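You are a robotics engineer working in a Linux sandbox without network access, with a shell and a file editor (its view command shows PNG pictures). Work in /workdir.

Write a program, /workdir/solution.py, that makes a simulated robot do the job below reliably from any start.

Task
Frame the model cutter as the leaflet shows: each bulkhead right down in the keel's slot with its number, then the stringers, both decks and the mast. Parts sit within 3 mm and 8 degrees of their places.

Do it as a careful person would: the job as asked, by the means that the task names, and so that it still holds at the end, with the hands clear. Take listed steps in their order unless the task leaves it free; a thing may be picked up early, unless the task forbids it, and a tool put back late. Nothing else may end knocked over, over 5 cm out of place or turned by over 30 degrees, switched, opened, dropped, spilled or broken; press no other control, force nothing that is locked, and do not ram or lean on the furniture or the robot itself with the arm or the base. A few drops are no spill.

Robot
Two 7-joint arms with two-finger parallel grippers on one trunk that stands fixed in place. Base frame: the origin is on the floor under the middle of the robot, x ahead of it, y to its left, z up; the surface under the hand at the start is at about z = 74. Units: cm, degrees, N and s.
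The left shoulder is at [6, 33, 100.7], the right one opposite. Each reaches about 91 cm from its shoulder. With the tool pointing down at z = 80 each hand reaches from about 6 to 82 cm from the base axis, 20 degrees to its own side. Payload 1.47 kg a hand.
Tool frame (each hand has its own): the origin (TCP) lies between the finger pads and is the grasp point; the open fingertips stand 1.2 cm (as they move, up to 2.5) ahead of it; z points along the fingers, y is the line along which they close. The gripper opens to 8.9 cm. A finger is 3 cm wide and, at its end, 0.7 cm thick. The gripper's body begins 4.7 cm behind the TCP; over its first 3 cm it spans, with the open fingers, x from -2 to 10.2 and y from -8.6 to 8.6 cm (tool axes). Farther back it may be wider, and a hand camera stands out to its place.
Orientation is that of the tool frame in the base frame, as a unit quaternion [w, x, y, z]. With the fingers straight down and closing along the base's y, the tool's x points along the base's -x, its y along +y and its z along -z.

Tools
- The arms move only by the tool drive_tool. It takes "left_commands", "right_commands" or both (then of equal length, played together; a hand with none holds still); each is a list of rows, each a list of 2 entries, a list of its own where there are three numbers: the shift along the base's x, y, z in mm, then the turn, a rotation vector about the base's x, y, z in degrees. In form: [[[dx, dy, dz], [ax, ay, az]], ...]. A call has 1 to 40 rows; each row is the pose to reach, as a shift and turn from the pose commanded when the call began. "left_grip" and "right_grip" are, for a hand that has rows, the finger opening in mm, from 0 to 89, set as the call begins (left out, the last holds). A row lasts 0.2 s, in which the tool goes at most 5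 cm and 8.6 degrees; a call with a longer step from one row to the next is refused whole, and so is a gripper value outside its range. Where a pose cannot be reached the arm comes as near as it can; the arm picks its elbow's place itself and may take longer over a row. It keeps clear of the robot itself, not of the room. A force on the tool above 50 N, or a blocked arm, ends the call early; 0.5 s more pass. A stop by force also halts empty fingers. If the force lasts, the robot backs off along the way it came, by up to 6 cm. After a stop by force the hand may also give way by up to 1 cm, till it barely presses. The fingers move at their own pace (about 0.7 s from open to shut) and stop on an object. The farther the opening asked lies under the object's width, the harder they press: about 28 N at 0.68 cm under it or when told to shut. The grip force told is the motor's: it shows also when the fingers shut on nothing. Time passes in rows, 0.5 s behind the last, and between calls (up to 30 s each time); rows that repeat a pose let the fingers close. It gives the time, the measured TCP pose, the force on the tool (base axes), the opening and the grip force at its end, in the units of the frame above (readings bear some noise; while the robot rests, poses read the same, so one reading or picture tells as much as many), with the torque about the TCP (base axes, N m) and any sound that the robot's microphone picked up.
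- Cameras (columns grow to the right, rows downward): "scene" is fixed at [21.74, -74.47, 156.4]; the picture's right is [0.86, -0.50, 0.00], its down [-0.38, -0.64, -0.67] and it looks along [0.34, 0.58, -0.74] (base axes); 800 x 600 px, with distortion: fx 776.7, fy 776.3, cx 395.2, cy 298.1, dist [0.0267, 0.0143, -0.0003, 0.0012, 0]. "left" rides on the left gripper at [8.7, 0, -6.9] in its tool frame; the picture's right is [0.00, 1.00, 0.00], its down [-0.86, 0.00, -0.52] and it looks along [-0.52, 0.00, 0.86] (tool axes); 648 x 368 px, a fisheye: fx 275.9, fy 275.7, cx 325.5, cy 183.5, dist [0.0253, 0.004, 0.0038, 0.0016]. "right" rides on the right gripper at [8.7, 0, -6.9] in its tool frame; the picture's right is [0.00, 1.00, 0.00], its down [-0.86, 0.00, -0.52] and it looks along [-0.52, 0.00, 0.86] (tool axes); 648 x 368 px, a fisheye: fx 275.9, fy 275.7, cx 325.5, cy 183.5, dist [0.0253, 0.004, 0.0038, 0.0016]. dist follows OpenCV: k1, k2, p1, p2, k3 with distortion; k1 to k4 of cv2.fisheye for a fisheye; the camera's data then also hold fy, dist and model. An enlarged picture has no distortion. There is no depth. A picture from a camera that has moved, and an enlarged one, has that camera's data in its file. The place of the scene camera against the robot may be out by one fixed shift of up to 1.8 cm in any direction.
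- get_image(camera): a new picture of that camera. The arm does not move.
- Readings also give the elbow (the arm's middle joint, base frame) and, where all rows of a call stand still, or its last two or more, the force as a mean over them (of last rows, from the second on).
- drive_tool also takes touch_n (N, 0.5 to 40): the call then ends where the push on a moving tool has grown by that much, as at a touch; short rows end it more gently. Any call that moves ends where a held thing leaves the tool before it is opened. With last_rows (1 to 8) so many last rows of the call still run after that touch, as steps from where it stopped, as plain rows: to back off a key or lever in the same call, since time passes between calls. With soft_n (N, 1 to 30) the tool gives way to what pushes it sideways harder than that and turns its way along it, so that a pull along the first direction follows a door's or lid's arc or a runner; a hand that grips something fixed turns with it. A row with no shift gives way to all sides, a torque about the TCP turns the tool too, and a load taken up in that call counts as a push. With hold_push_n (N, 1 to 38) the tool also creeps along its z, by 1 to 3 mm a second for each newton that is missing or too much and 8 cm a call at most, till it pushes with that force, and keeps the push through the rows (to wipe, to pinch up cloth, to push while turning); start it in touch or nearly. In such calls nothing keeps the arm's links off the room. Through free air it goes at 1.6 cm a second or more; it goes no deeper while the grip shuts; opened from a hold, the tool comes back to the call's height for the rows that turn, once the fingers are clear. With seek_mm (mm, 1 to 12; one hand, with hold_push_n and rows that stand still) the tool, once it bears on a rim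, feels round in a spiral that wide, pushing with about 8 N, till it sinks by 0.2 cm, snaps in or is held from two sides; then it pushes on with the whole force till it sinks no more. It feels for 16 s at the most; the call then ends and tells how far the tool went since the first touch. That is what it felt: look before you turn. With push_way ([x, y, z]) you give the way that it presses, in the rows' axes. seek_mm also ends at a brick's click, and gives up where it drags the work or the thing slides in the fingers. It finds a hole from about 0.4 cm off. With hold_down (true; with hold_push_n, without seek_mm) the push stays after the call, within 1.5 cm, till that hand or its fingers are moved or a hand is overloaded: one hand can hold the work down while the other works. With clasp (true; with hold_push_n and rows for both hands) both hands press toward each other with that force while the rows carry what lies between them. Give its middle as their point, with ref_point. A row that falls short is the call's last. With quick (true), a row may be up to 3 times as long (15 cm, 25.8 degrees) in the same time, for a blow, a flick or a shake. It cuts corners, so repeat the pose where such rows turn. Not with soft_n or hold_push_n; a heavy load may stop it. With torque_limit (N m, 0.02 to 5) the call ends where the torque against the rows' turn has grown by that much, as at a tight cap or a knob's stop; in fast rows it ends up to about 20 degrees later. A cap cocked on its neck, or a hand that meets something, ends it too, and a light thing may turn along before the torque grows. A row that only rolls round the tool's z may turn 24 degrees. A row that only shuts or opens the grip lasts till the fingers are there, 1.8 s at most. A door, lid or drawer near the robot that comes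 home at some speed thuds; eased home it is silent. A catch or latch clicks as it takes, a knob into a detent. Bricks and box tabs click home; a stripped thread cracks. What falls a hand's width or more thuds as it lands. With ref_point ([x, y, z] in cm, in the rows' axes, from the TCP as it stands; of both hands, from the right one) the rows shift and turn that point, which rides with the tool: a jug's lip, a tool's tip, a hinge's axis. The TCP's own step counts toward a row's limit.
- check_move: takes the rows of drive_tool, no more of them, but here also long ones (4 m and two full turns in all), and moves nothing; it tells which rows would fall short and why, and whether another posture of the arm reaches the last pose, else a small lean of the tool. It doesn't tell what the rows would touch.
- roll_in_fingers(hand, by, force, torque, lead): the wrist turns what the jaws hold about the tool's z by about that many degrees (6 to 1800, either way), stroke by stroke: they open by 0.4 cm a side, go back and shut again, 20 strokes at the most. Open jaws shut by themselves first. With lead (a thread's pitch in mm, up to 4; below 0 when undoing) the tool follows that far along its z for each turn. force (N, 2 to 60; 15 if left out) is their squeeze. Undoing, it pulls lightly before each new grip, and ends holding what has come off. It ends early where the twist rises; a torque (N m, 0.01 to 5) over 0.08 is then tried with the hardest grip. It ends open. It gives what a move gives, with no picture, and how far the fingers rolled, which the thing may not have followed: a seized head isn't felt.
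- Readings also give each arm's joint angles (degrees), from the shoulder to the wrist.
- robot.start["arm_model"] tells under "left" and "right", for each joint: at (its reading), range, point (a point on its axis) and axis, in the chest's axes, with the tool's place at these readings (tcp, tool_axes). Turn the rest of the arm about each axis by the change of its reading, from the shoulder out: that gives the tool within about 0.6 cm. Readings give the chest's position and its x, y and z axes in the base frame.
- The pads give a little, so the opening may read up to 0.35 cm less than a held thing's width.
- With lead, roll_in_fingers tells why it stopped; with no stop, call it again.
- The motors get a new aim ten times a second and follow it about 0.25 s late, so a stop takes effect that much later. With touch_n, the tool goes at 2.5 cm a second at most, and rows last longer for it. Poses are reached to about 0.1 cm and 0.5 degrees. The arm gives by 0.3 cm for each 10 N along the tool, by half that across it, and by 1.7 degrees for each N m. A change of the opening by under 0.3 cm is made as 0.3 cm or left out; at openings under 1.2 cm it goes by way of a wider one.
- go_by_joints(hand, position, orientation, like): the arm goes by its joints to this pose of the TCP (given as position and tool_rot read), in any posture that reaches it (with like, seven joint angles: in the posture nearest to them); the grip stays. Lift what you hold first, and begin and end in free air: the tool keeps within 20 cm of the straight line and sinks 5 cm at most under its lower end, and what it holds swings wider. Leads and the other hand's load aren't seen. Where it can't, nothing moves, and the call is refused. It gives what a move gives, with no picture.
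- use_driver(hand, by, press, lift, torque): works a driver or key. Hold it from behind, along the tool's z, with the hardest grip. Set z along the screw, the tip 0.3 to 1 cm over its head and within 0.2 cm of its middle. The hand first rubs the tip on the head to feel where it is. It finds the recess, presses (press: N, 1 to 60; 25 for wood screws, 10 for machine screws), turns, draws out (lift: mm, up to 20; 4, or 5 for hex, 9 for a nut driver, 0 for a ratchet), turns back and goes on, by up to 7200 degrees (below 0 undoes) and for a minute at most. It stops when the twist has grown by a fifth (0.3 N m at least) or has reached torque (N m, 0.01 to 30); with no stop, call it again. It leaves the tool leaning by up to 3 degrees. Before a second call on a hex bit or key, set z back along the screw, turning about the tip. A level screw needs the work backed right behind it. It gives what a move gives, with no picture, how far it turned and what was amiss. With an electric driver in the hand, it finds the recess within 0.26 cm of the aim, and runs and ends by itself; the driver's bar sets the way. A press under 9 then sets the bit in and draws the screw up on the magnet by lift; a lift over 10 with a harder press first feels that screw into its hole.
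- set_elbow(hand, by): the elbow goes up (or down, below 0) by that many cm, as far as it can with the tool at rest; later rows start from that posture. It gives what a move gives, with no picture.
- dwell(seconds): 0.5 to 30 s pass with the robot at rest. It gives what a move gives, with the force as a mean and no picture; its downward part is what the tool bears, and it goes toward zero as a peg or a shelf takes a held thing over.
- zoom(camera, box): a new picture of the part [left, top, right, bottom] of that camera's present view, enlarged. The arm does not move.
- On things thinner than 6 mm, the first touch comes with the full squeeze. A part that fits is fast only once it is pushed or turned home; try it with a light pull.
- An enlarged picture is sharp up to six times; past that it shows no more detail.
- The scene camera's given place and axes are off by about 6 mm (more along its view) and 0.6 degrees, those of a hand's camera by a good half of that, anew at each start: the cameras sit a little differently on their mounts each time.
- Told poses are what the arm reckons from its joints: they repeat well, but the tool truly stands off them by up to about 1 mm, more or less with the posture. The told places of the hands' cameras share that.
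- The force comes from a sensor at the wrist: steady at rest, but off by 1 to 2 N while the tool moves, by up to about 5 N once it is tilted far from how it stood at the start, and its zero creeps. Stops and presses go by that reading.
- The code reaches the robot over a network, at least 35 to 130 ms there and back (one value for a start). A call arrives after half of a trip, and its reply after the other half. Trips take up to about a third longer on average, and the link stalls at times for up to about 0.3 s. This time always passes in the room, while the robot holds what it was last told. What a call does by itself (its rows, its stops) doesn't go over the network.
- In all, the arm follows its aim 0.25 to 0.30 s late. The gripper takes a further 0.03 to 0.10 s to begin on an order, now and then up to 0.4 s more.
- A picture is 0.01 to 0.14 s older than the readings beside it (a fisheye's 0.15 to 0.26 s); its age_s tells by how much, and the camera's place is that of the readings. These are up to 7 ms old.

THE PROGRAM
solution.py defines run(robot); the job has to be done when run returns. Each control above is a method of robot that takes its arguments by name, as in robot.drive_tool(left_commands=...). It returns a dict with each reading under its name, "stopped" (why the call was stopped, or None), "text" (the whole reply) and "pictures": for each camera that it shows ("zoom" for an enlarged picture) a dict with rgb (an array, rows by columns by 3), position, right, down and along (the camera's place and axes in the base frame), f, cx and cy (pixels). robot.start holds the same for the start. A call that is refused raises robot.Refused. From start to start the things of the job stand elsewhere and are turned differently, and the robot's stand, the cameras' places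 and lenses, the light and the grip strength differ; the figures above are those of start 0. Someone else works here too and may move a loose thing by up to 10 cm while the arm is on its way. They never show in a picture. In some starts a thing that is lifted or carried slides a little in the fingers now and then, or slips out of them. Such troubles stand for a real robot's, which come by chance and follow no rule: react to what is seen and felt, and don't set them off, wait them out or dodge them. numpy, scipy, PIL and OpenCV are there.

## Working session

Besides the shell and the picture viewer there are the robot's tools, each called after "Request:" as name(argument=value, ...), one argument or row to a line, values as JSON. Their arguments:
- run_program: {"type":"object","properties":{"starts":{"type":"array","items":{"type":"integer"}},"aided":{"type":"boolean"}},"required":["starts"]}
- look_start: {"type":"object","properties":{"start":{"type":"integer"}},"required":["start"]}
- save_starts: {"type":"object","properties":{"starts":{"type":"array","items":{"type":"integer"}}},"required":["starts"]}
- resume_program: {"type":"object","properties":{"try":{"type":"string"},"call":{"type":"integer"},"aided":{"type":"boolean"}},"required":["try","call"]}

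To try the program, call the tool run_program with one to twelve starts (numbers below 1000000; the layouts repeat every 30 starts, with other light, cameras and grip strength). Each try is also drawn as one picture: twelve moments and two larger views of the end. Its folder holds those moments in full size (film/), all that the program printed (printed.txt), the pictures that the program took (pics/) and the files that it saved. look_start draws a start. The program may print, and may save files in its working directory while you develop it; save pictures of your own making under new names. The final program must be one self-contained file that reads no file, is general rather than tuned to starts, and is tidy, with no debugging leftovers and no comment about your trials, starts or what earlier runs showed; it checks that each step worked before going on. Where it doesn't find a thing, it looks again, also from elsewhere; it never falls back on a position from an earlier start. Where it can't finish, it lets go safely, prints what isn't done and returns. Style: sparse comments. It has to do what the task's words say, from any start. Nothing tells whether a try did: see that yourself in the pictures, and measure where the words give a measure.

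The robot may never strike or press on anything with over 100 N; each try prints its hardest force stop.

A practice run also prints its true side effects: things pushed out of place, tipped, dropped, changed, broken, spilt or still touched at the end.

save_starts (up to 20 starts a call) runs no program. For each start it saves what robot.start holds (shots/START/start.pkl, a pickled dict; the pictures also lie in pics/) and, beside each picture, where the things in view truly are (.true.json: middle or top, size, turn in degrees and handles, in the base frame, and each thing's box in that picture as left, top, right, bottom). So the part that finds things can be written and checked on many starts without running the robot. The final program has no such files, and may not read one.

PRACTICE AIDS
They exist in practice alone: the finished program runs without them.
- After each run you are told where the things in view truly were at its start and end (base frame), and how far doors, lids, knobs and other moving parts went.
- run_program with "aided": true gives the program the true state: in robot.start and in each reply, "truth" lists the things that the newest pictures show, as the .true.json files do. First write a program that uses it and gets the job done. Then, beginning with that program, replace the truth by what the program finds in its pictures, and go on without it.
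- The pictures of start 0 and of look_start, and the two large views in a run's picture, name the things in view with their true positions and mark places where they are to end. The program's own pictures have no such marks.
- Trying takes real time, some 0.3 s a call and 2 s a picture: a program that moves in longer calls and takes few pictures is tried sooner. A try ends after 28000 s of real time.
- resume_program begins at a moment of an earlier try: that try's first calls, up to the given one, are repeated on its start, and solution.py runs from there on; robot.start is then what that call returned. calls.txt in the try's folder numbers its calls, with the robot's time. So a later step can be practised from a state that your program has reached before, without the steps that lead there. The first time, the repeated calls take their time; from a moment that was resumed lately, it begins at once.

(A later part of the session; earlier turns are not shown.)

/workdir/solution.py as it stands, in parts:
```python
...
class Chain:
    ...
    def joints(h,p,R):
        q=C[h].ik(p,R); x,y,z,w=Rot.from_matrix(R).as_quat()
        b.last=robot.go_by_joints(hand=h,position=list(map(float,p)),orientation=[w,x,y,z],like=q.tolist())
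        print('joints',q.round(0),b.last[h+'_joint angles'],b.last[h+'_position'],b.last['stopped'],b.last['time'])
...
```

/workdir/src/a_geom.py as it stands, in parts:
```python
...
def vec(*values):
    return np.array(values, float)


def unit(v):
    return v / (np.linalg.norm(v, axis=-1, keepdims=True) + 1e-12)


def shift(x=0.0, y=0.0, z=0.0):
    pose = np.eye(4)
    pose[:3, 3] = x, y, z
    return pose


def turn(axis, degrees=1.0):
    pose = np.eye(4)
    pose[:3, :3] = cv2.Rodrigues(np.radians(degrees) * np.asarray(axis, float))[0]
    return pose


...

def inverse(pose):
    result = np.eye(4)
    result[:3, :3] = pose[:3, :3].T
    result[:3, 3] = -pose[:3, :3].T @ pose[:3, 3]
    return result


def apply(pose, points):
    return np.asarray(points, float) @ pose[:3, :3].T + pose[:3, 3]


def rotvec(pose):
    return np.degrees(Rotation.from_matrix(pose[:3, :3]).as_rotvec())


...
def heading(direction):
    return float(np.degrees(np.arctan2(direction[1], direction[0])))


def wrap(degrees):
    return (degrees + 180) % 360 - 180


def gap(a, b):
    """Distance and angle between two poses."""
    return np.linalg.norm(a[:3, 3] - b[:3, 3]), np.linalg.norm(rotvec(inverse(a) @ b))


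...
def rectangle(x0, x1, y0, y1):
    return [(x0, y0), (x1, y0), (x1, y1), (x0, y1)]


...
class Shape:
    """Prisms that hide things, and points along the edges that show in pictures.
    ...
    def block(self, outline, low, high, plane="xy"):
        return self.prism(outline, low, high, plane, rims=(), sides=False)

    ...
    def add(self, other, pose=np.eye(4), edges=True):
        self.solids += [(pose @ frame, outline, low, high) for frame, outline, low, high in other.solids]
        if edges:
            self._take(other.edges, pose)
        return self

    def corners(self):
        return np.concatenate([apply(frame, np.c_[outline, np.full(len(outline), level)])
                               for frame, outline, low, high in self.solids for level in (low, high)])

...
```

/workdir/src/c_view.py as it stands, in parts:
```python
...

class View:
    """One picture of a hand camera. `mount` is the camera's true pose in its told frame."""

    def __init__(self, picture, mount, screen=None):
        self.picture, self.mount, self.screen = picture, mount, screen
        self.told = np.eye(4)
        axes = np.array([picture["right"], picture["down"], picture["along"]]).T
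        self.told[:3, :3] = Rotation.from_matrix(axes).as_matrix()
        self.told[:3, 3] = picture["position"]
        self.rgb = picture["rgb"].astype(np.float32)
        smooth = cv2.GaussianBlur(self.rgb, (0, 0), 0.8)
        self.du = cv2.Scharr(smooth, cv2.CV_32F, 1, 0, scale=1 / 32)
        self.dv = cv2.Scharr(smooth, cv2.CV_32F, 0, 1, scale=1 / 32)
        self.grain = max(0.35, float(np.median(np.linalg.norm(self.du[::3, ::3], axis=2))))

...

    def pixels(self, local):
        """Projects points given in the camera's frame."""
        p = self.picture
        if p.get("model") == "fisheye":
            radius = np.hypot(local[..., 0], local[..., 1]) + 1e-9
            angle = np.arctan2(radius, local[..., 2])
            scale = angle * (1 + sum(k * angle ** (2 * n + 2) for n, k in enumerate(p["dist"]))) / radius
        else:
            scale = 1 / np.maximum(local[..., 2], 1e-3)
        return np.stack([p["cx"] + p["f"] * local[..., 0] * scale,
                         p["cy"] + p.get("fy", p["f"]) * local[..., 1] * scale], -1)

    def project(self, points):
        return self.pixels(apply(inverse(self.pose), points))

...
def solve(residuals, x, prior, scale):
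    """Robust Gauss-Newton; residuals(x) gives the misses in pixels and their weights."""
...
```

View /workdir/dev/m.png

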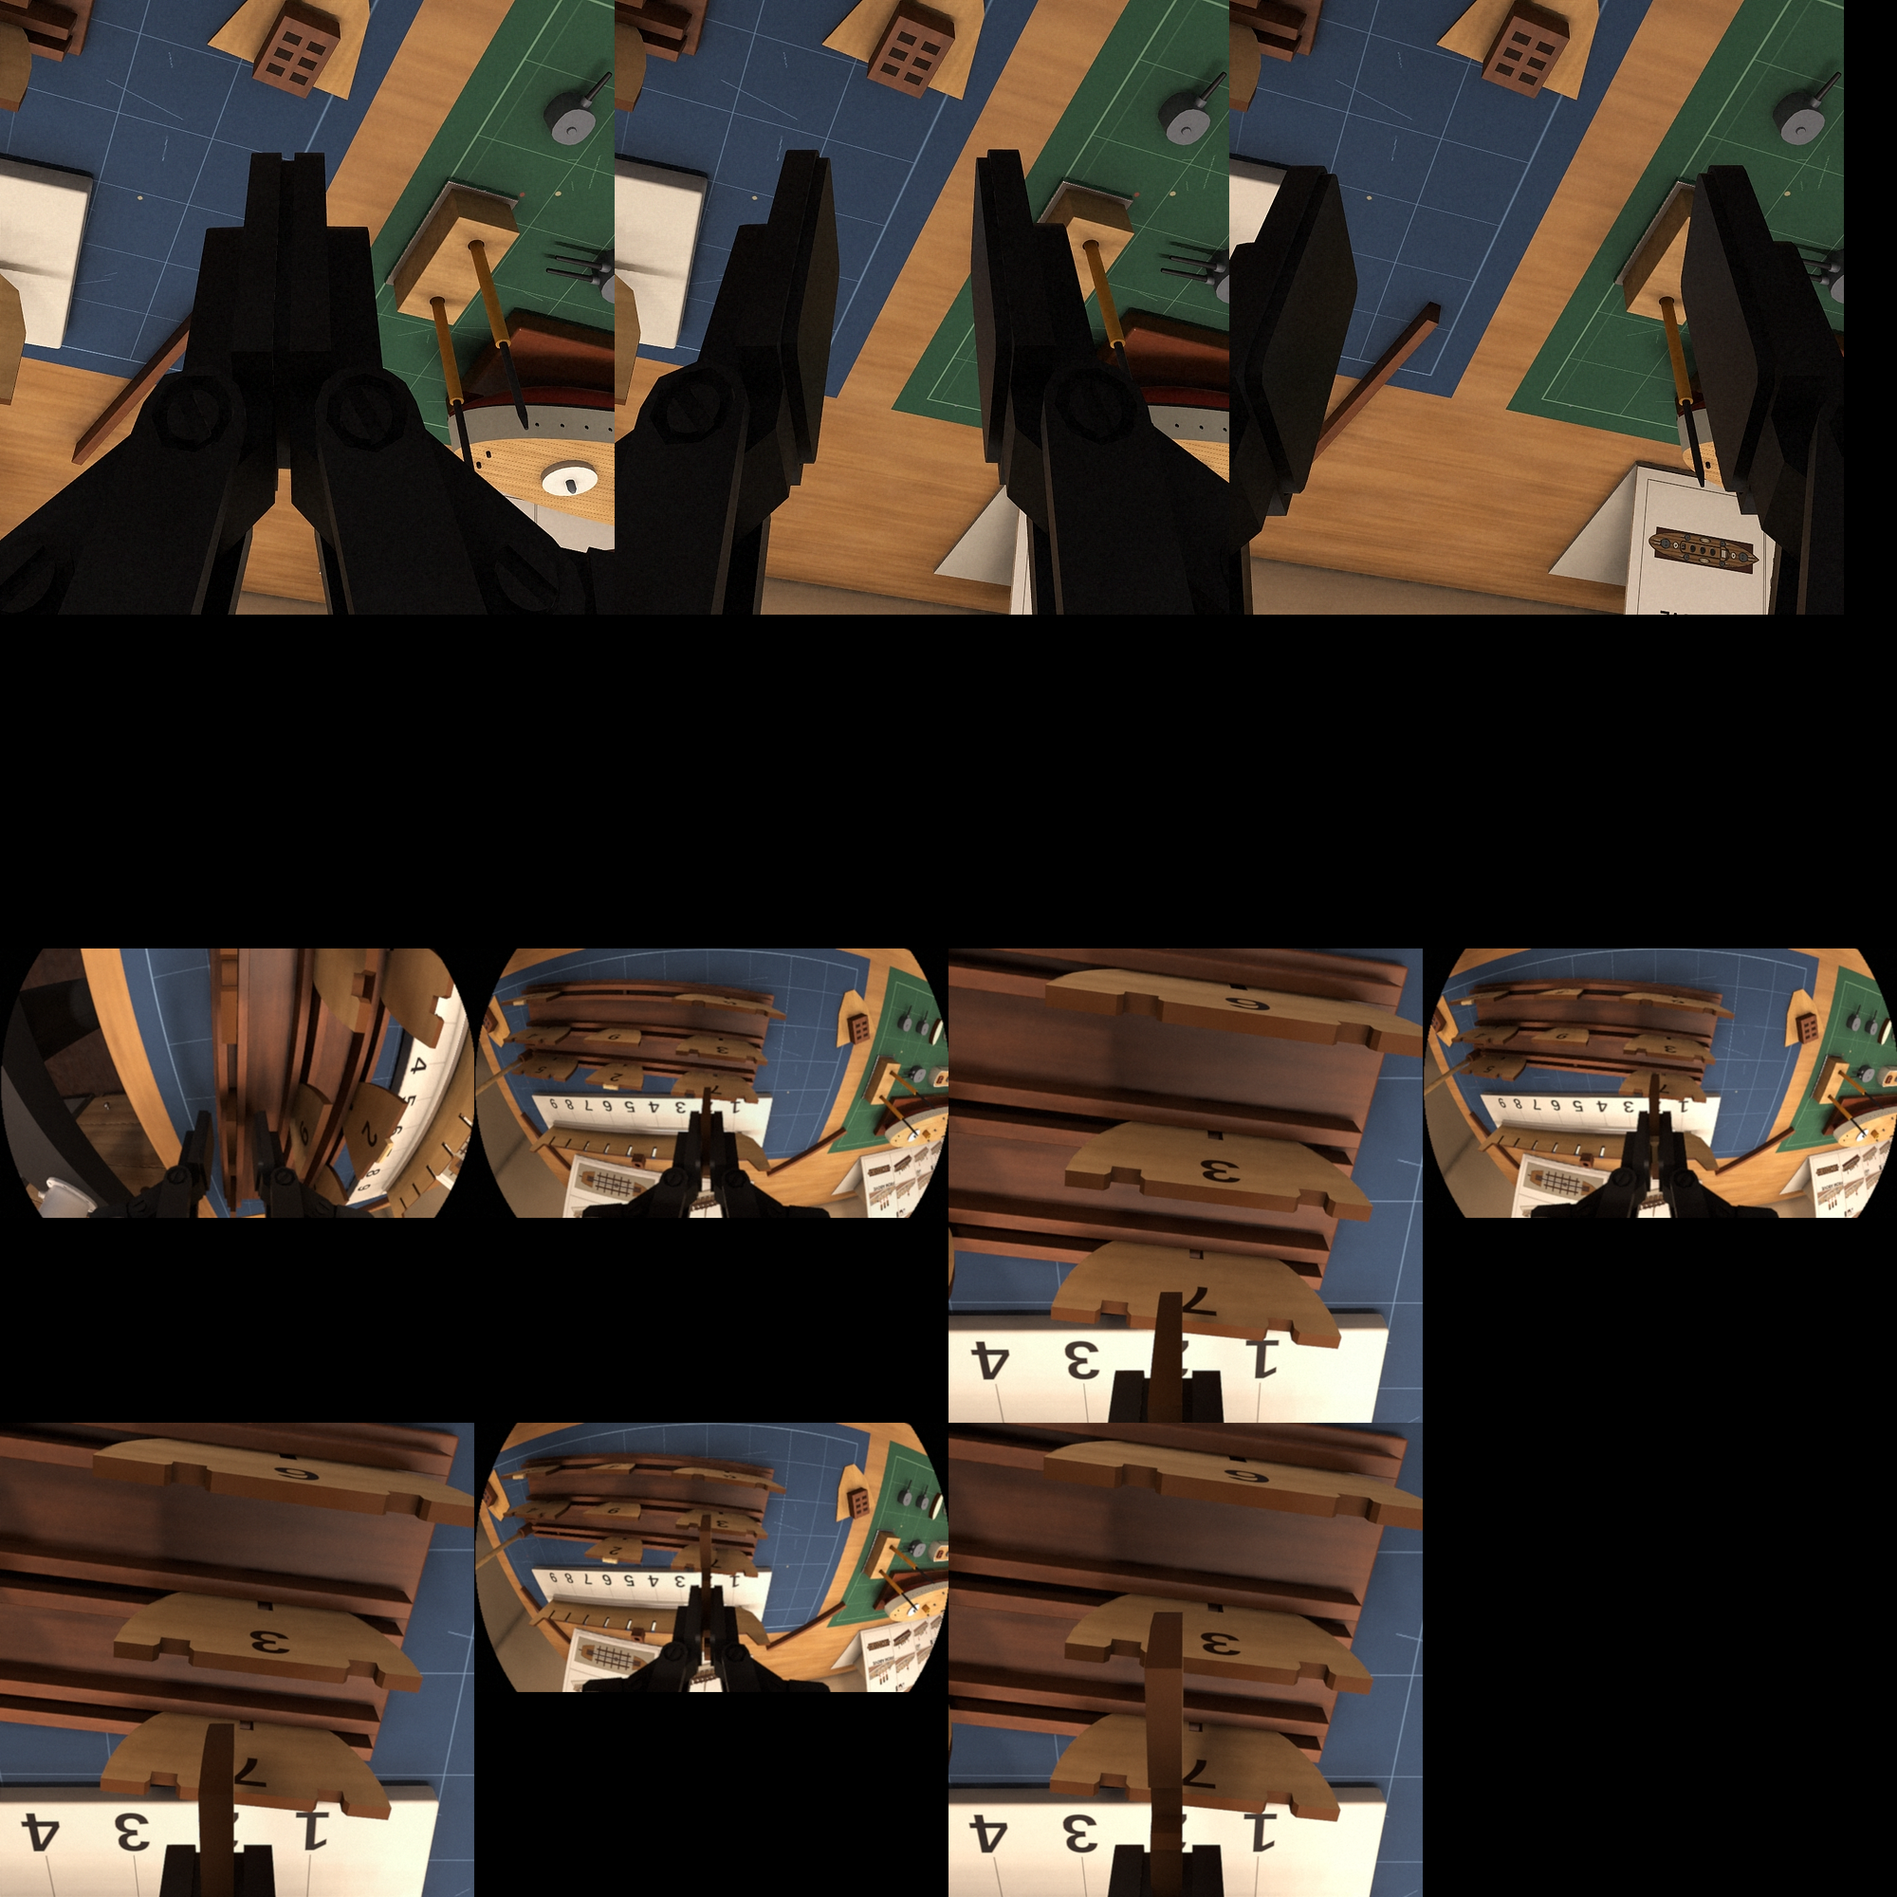

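```bash
cd /workdir; cat > src/d_arm.py <<'E'


# ---------------------------------------------------------------- the arms

class Trouble(Exception):
    """A step has not worked."""


class Chain:
    """An arm's joints. The third stays at zero, which keeps the elbow up."""

    def __init__(self, model, chest):
        self.rest = np.array(model["at"])
        self.limits = np.array(model["range"])
        self.points = apply(chest, model["point"])
        self.axes = unit(np.array(model["axis"]) @ chest[:3, :3].T)
        self.tool = chest @ frame_of(model["tcp"], model["tool_axes"])

    def forward(self, angles):
        pose, points, axes = np.eye(4), [], []
        for point, axis, change in zip(self.points, self.axes, angles - self.rest):
            points.append(apply(pose, point))
            axes.append(pose[:3, :3] @ axis)
            step = turn(axis, change)
            step[:3, 3] = point - step[:3, :3] @ point
            pose = pose @ step
        return pose @ self.tool, np.array(points), np.array(axes)

    def posture(self, goal):
        """Joint angles for this pose of the tool, or None where the arm would be near a limit."""
        shoulder = self.points[0]
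        wrist = goal[:3, 3] - 24.7 * goal[:3, 2] - shoulder
        if np.linalg.norm(wrist) > 73:
            return None
        angles = vec(-np.sign(shoulder[1]) * heading(wrist), 10, 0, 100, 0, 70, 0)
        free = [0, 1, 3, 4, 5, 6]
        for step in range(40):
            pose, points, axes = self.forward(angles)
            error = np.r_[goal[:3, 3] - pose[:3, 3], 20 * np.radians(rotvec(goal @ inverse(pose)))]
            if step == 0:
                angles[6] += np.degrees(error[3:] @ axes[6] / 20)
                continue
            if np.abs(error).max() < 0.02:
                angles[6] = wrap(angles[6])
                room = np.minimum(angles - self.limits[:, 0], self.limits[:, 1] - angles)
                return angles if room.min() > 8 and angles[3] > 32 else None
            slope = np.hstack([np.cross(axes, pose[:3, 3] - points), 20 * axes]).T[:, free]
            change = np.degrees(np.linalg.solve(slope.T @ slope + 0.5 * np.eye(6), slope.T @ error))
            angles[free] += change * min(1, 20 / np.abs(change).max())
        return None


def downward(yaw, lean=0.0):
    """Fingers down; a lean above zero swings them away from the camera's side."""
    return turn(Z, yaw) @ turn(Y, 180 - lean)


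def tip_length(opening):
    return 2.5 - 1.3 * (opening / 8.9) ** 2.5


def hand_boxes(opening):
    """The hand as boxes in the tool frame: rows of lower and upper corners."""
    tip, inner = tip_length(opening), opening / 2
    boxes = [((-2, -inner - 4.4, -7.7), (10.2, inner + 4.4, -4.7)), ((-4.5, -6.5, -30), (12, 6.5, -7.7))]
    for width, back, front in ((0.72, tip - 0.7, tip), (1.3, tip - 3.2, tip - 0.6), (3.0, tip - 5, tip - 3.2),
                               (4.4, -4.7, tip - 5)):
        boxes += [((-1.55, inner, back), (1.55, inner + width, front)),
                  ((-1.55, -inner - width, back), (1.55, -inner, front))]
    return np.array(boxes)


class Arm:
    def __init__(self, robot, side, readings):
        self.robot, self.side, self.readings = robot, side, readings
        chest = frame_of(readings["chest position"], readings["chest axes"])
        self.chain = Chain(readings["arm_model"][side], chest)
        self.mount = np.eye(4)
        self.aim = self.pose
        self.eye = inverse(self.pose) @ View(readings["pictures"][side], self.mount).told
        self.lens = readings["pictures"][side]
        self.calibrated = False

    @property
    def pose(self):
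        w, x, y, z = self.readings[self.side + "_tool_rot"]
        return frame_of(self.readings[self.side + "_position"], Rotation.from_quat([x, y, z, w]).as_matrix().T)

    @property
    def angles(self):
        return np.array(self.readings[self.side + "_joint angles"])

    @property
    def opening(self):
        return self.readings[self.side + "_gripper_width"]

    @property
    def force(self):
        return np.array(self.readings[self.side + "_ft_force"])

    def call(self, control, **arguments):
        try:
            reply = getattr(self.robot, control)(**arguments)
        except self.robot.Refused as refusal:
            raise Trouble(f"the robot refused a move: {refusal}") from refusal
        self.readings.update(reply)
        return reply

    def drive(self, rows, goal, opening=None, **options):
        """Plays rows of six numbers and tells why they stopped, if they did."""
        options[self.side + "_commands"] = [[(10 * row[:3]).tolist(), row[3:].tolist()] for row in rows]
        if opening is not None:
            options[self.side + "_grip"] = float(np.clip(10 * opening, 0, 89))
        stopped = self.call("drive_tool", **options)["stopped"]
        distance, angle = gap(self.pose, goal)
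        self.aim = self.pose if stopped or distance > 0.3 or angle > 1.5 else goal
        return stopped

    def move(self, goal, pace=2.5, settle=2, **options):
        """Goes straight to the pose, by `pace` cm a row."""
        while True:
            start = self.aim
            change = np.r_[goal[:3, 3] - start[:3, 3], rotvec(goal @ inverse(start))]
            count = int(np.ceil(max(np.linalg.norm(change[:3]) / pace, np.linalg.norm(change[3:]) / 7, 1)))
            rows = [change * k / count for k in range(1, count + 1)]
            if count + settle <= 40:
                return self.drive(rows + [change] * settle, goal, **options)
            stopped = self.drive(rows[:30], shift(*rows[29][:3]) @ turned(start, turn(rows[29][3:])), **options)
            if stopped:
                return stopped

    def grip(self, opening):
        return self.drive([np.zeros(6)] * 2, self.aim, opening)

    def swing(self, goal, angles):
        """Goes to the pose by the joints, through free air."""
        x, y, z, w = Rotation.from_matrix(goal[:3, :3]).as_quat().tolist()
        stopped = self.call("go_by_joints", hand=self.side, position=goal[:3, 3].tolist(), orientation=[w, x, y, z],
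                            like=angles.tolist())["stopped"]
        self.aim = self.pose if stopped or gap(self.pose, goal)[0] > 0.3 else goal
        return stopped

    def facing(self, point, distance, attitude):
        """The pose of the tool, turned as `attitude`, that has the point in the middle of the picture."""
        return shift(*(point - attitude[:3, :3] @ apply(self.eye, distance * Z))) @ turned(np.eye(4), attitude)

    def look(self, points=None):
        """A picture, enlarged to these points if there are any."""
        if points is None:
            picture = self.call("get_image", camera=self.side)["pictures"][self.side]
        else:
            uv = pixels(self.lens, apply(inverse(self.pose @ self.eye @ self.mount), points))
            rows, columns = self.lens["rgb"].shape[:2]
            half = np.clip(np.ptp(uv, axis=0).max() / 2 + 12, 60, 150)
            middle = np.clip((uv.min(0) + uv.max(0)) / 2, half, (columns - half, rows - half))
            box = np.r_[middle - half, middle + half].astype(int).tolist()
            picture = self.call("zoom", camera=self.side, box=box)["pictures"]["zoom"]
        fingers = Shape()
        for low, high in hand_boxes(self.opening)[2:]:
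            fingers.block(rectangle(low[0] - 0.1, high[0] + 0.1, low[1] - 0.06, high[1] + 0.06), low[2], high[2] + 0.1)
        return View(picture, self.mount, Shape().add(fingers, self.pose))
E
python3 - <<'E'
import re
s=open('/workdir/src/a_geom.py').read()
s=s.replace('''def inverse(pose):''','''def frame_of(origin, axes):
    pose = shift(*origin)
    pose[:3, :3] = Rotation.from_matrix(np.array(axes, float).T).as_matrix()
    return pose


def turned(pose, rotation):
    """The pose turned about its own origin by a rotation given in the base's axes."""
    result = pose.copy()
    result[:3, :3] = rotation[:3, :3] @ pose[:3, :3]
    return result


def inverse(pose):''')
open('/workdir/src/a_geom.py','w').write(s)
s=open('/workdir/src/c_view.py').read()
s=s.replace('''        self.told = np.eye(4)
        axes = np.array([picture["right"], picture["down"], picture["along"]]).T
        self.told[:3, :3] = Rotation.from_matrix(axes).as_matrix()
        self.told[:3, 3] = picture["position"]
''','''        self.told = frame_of(picture["position"], [picture["right"], picture["down"], picture["along"]])
''')
a=s.index('    def pixels(self, local):'); b=s.index('    def project(')
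s=s[:a]+s[b:]
s=s.replace('self.pixels(apply','pixels(self.picture, apply')
s=s.replace('''class View:''','''def pixels(lens, local):
    """Projects points given in the camera's frame."""
    if lens.get("model") == "fisheye":
        radius = np.hypot(local[..., 0], local[..., 1]) + 1e-9
        angle = np.arctan2(radius, local[..., 2])
        scale = angle * (1 + sum(k * angle ** (2 * n + 2) for n, k in enumerate(lens["dist"]))) / radius
    else:
        scale = 1 / np.maximum(local[..., 2], 1e-3)
    return np.stack([lens["cx"] + lens["f"] * local[..., 0] * scale,
                     lens["cy"] + lens.get("fy", lens["f"]) * local[..., 1] * scale], -1)


class View:''')
open('/workdir/src/c_view.py','w').write(s)
E
cat > dev/rec.py <<'E'


import pickle as _pk, time as _time
LOG=[]
_look=Arm.look
def _rec(self,points=None,tag=None):
    import sys
    v=_look(self,points)
    LOG.append(dict(tag=tag or sys._getframe(1).f_code.co_name,hand=self.side,pic=v.picture,mount=self.mount.copy(),tool=self.pose,opening=self.opening,time=self.readings['time'],truth=self.readings.get('truth')))
    v.index=len(LOG)-1
    return v
Arm.look=_rec
def save(): _pk.dump(LOG,open('log.pkl','wb'))
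np.set_printoptions(precision=2,suppress=True,linewidth=200)
def show(T): return np.r_[T[:3,3],rotvec(T)]
E
cat > dev/e4.py <<'E'
def run(robot):
    rd=dict(robot.start); L,R=Arm(robot,'left',rd),Arm(robot,'right',rd)
    def go(a,T): 
        q=a.chain.posture(T); s=a.swing(T,q)
        if s: print(s)
    go(L,shift(38,44,108)@downward(180))
    for p in ((52,-14),(52,-38)):
        go(R,R.facing(vec(*p,74),40,downward(180,-25))); R.grip(8.9); R.look(tag='over')
    go(R,shift(38,-44,108)@downward(180))
    go(L,L.facing(vec(52,14,74),40,downward(180,-25))); L.grip(8.9); L.look(tag='over')
    print(rd['time'],R.angles,L.angles,rd['right_elbow'])
    save()
E
cat src/*.py dev/rec.py dev/e4.py > solution.py
```

```text
(no output)
```

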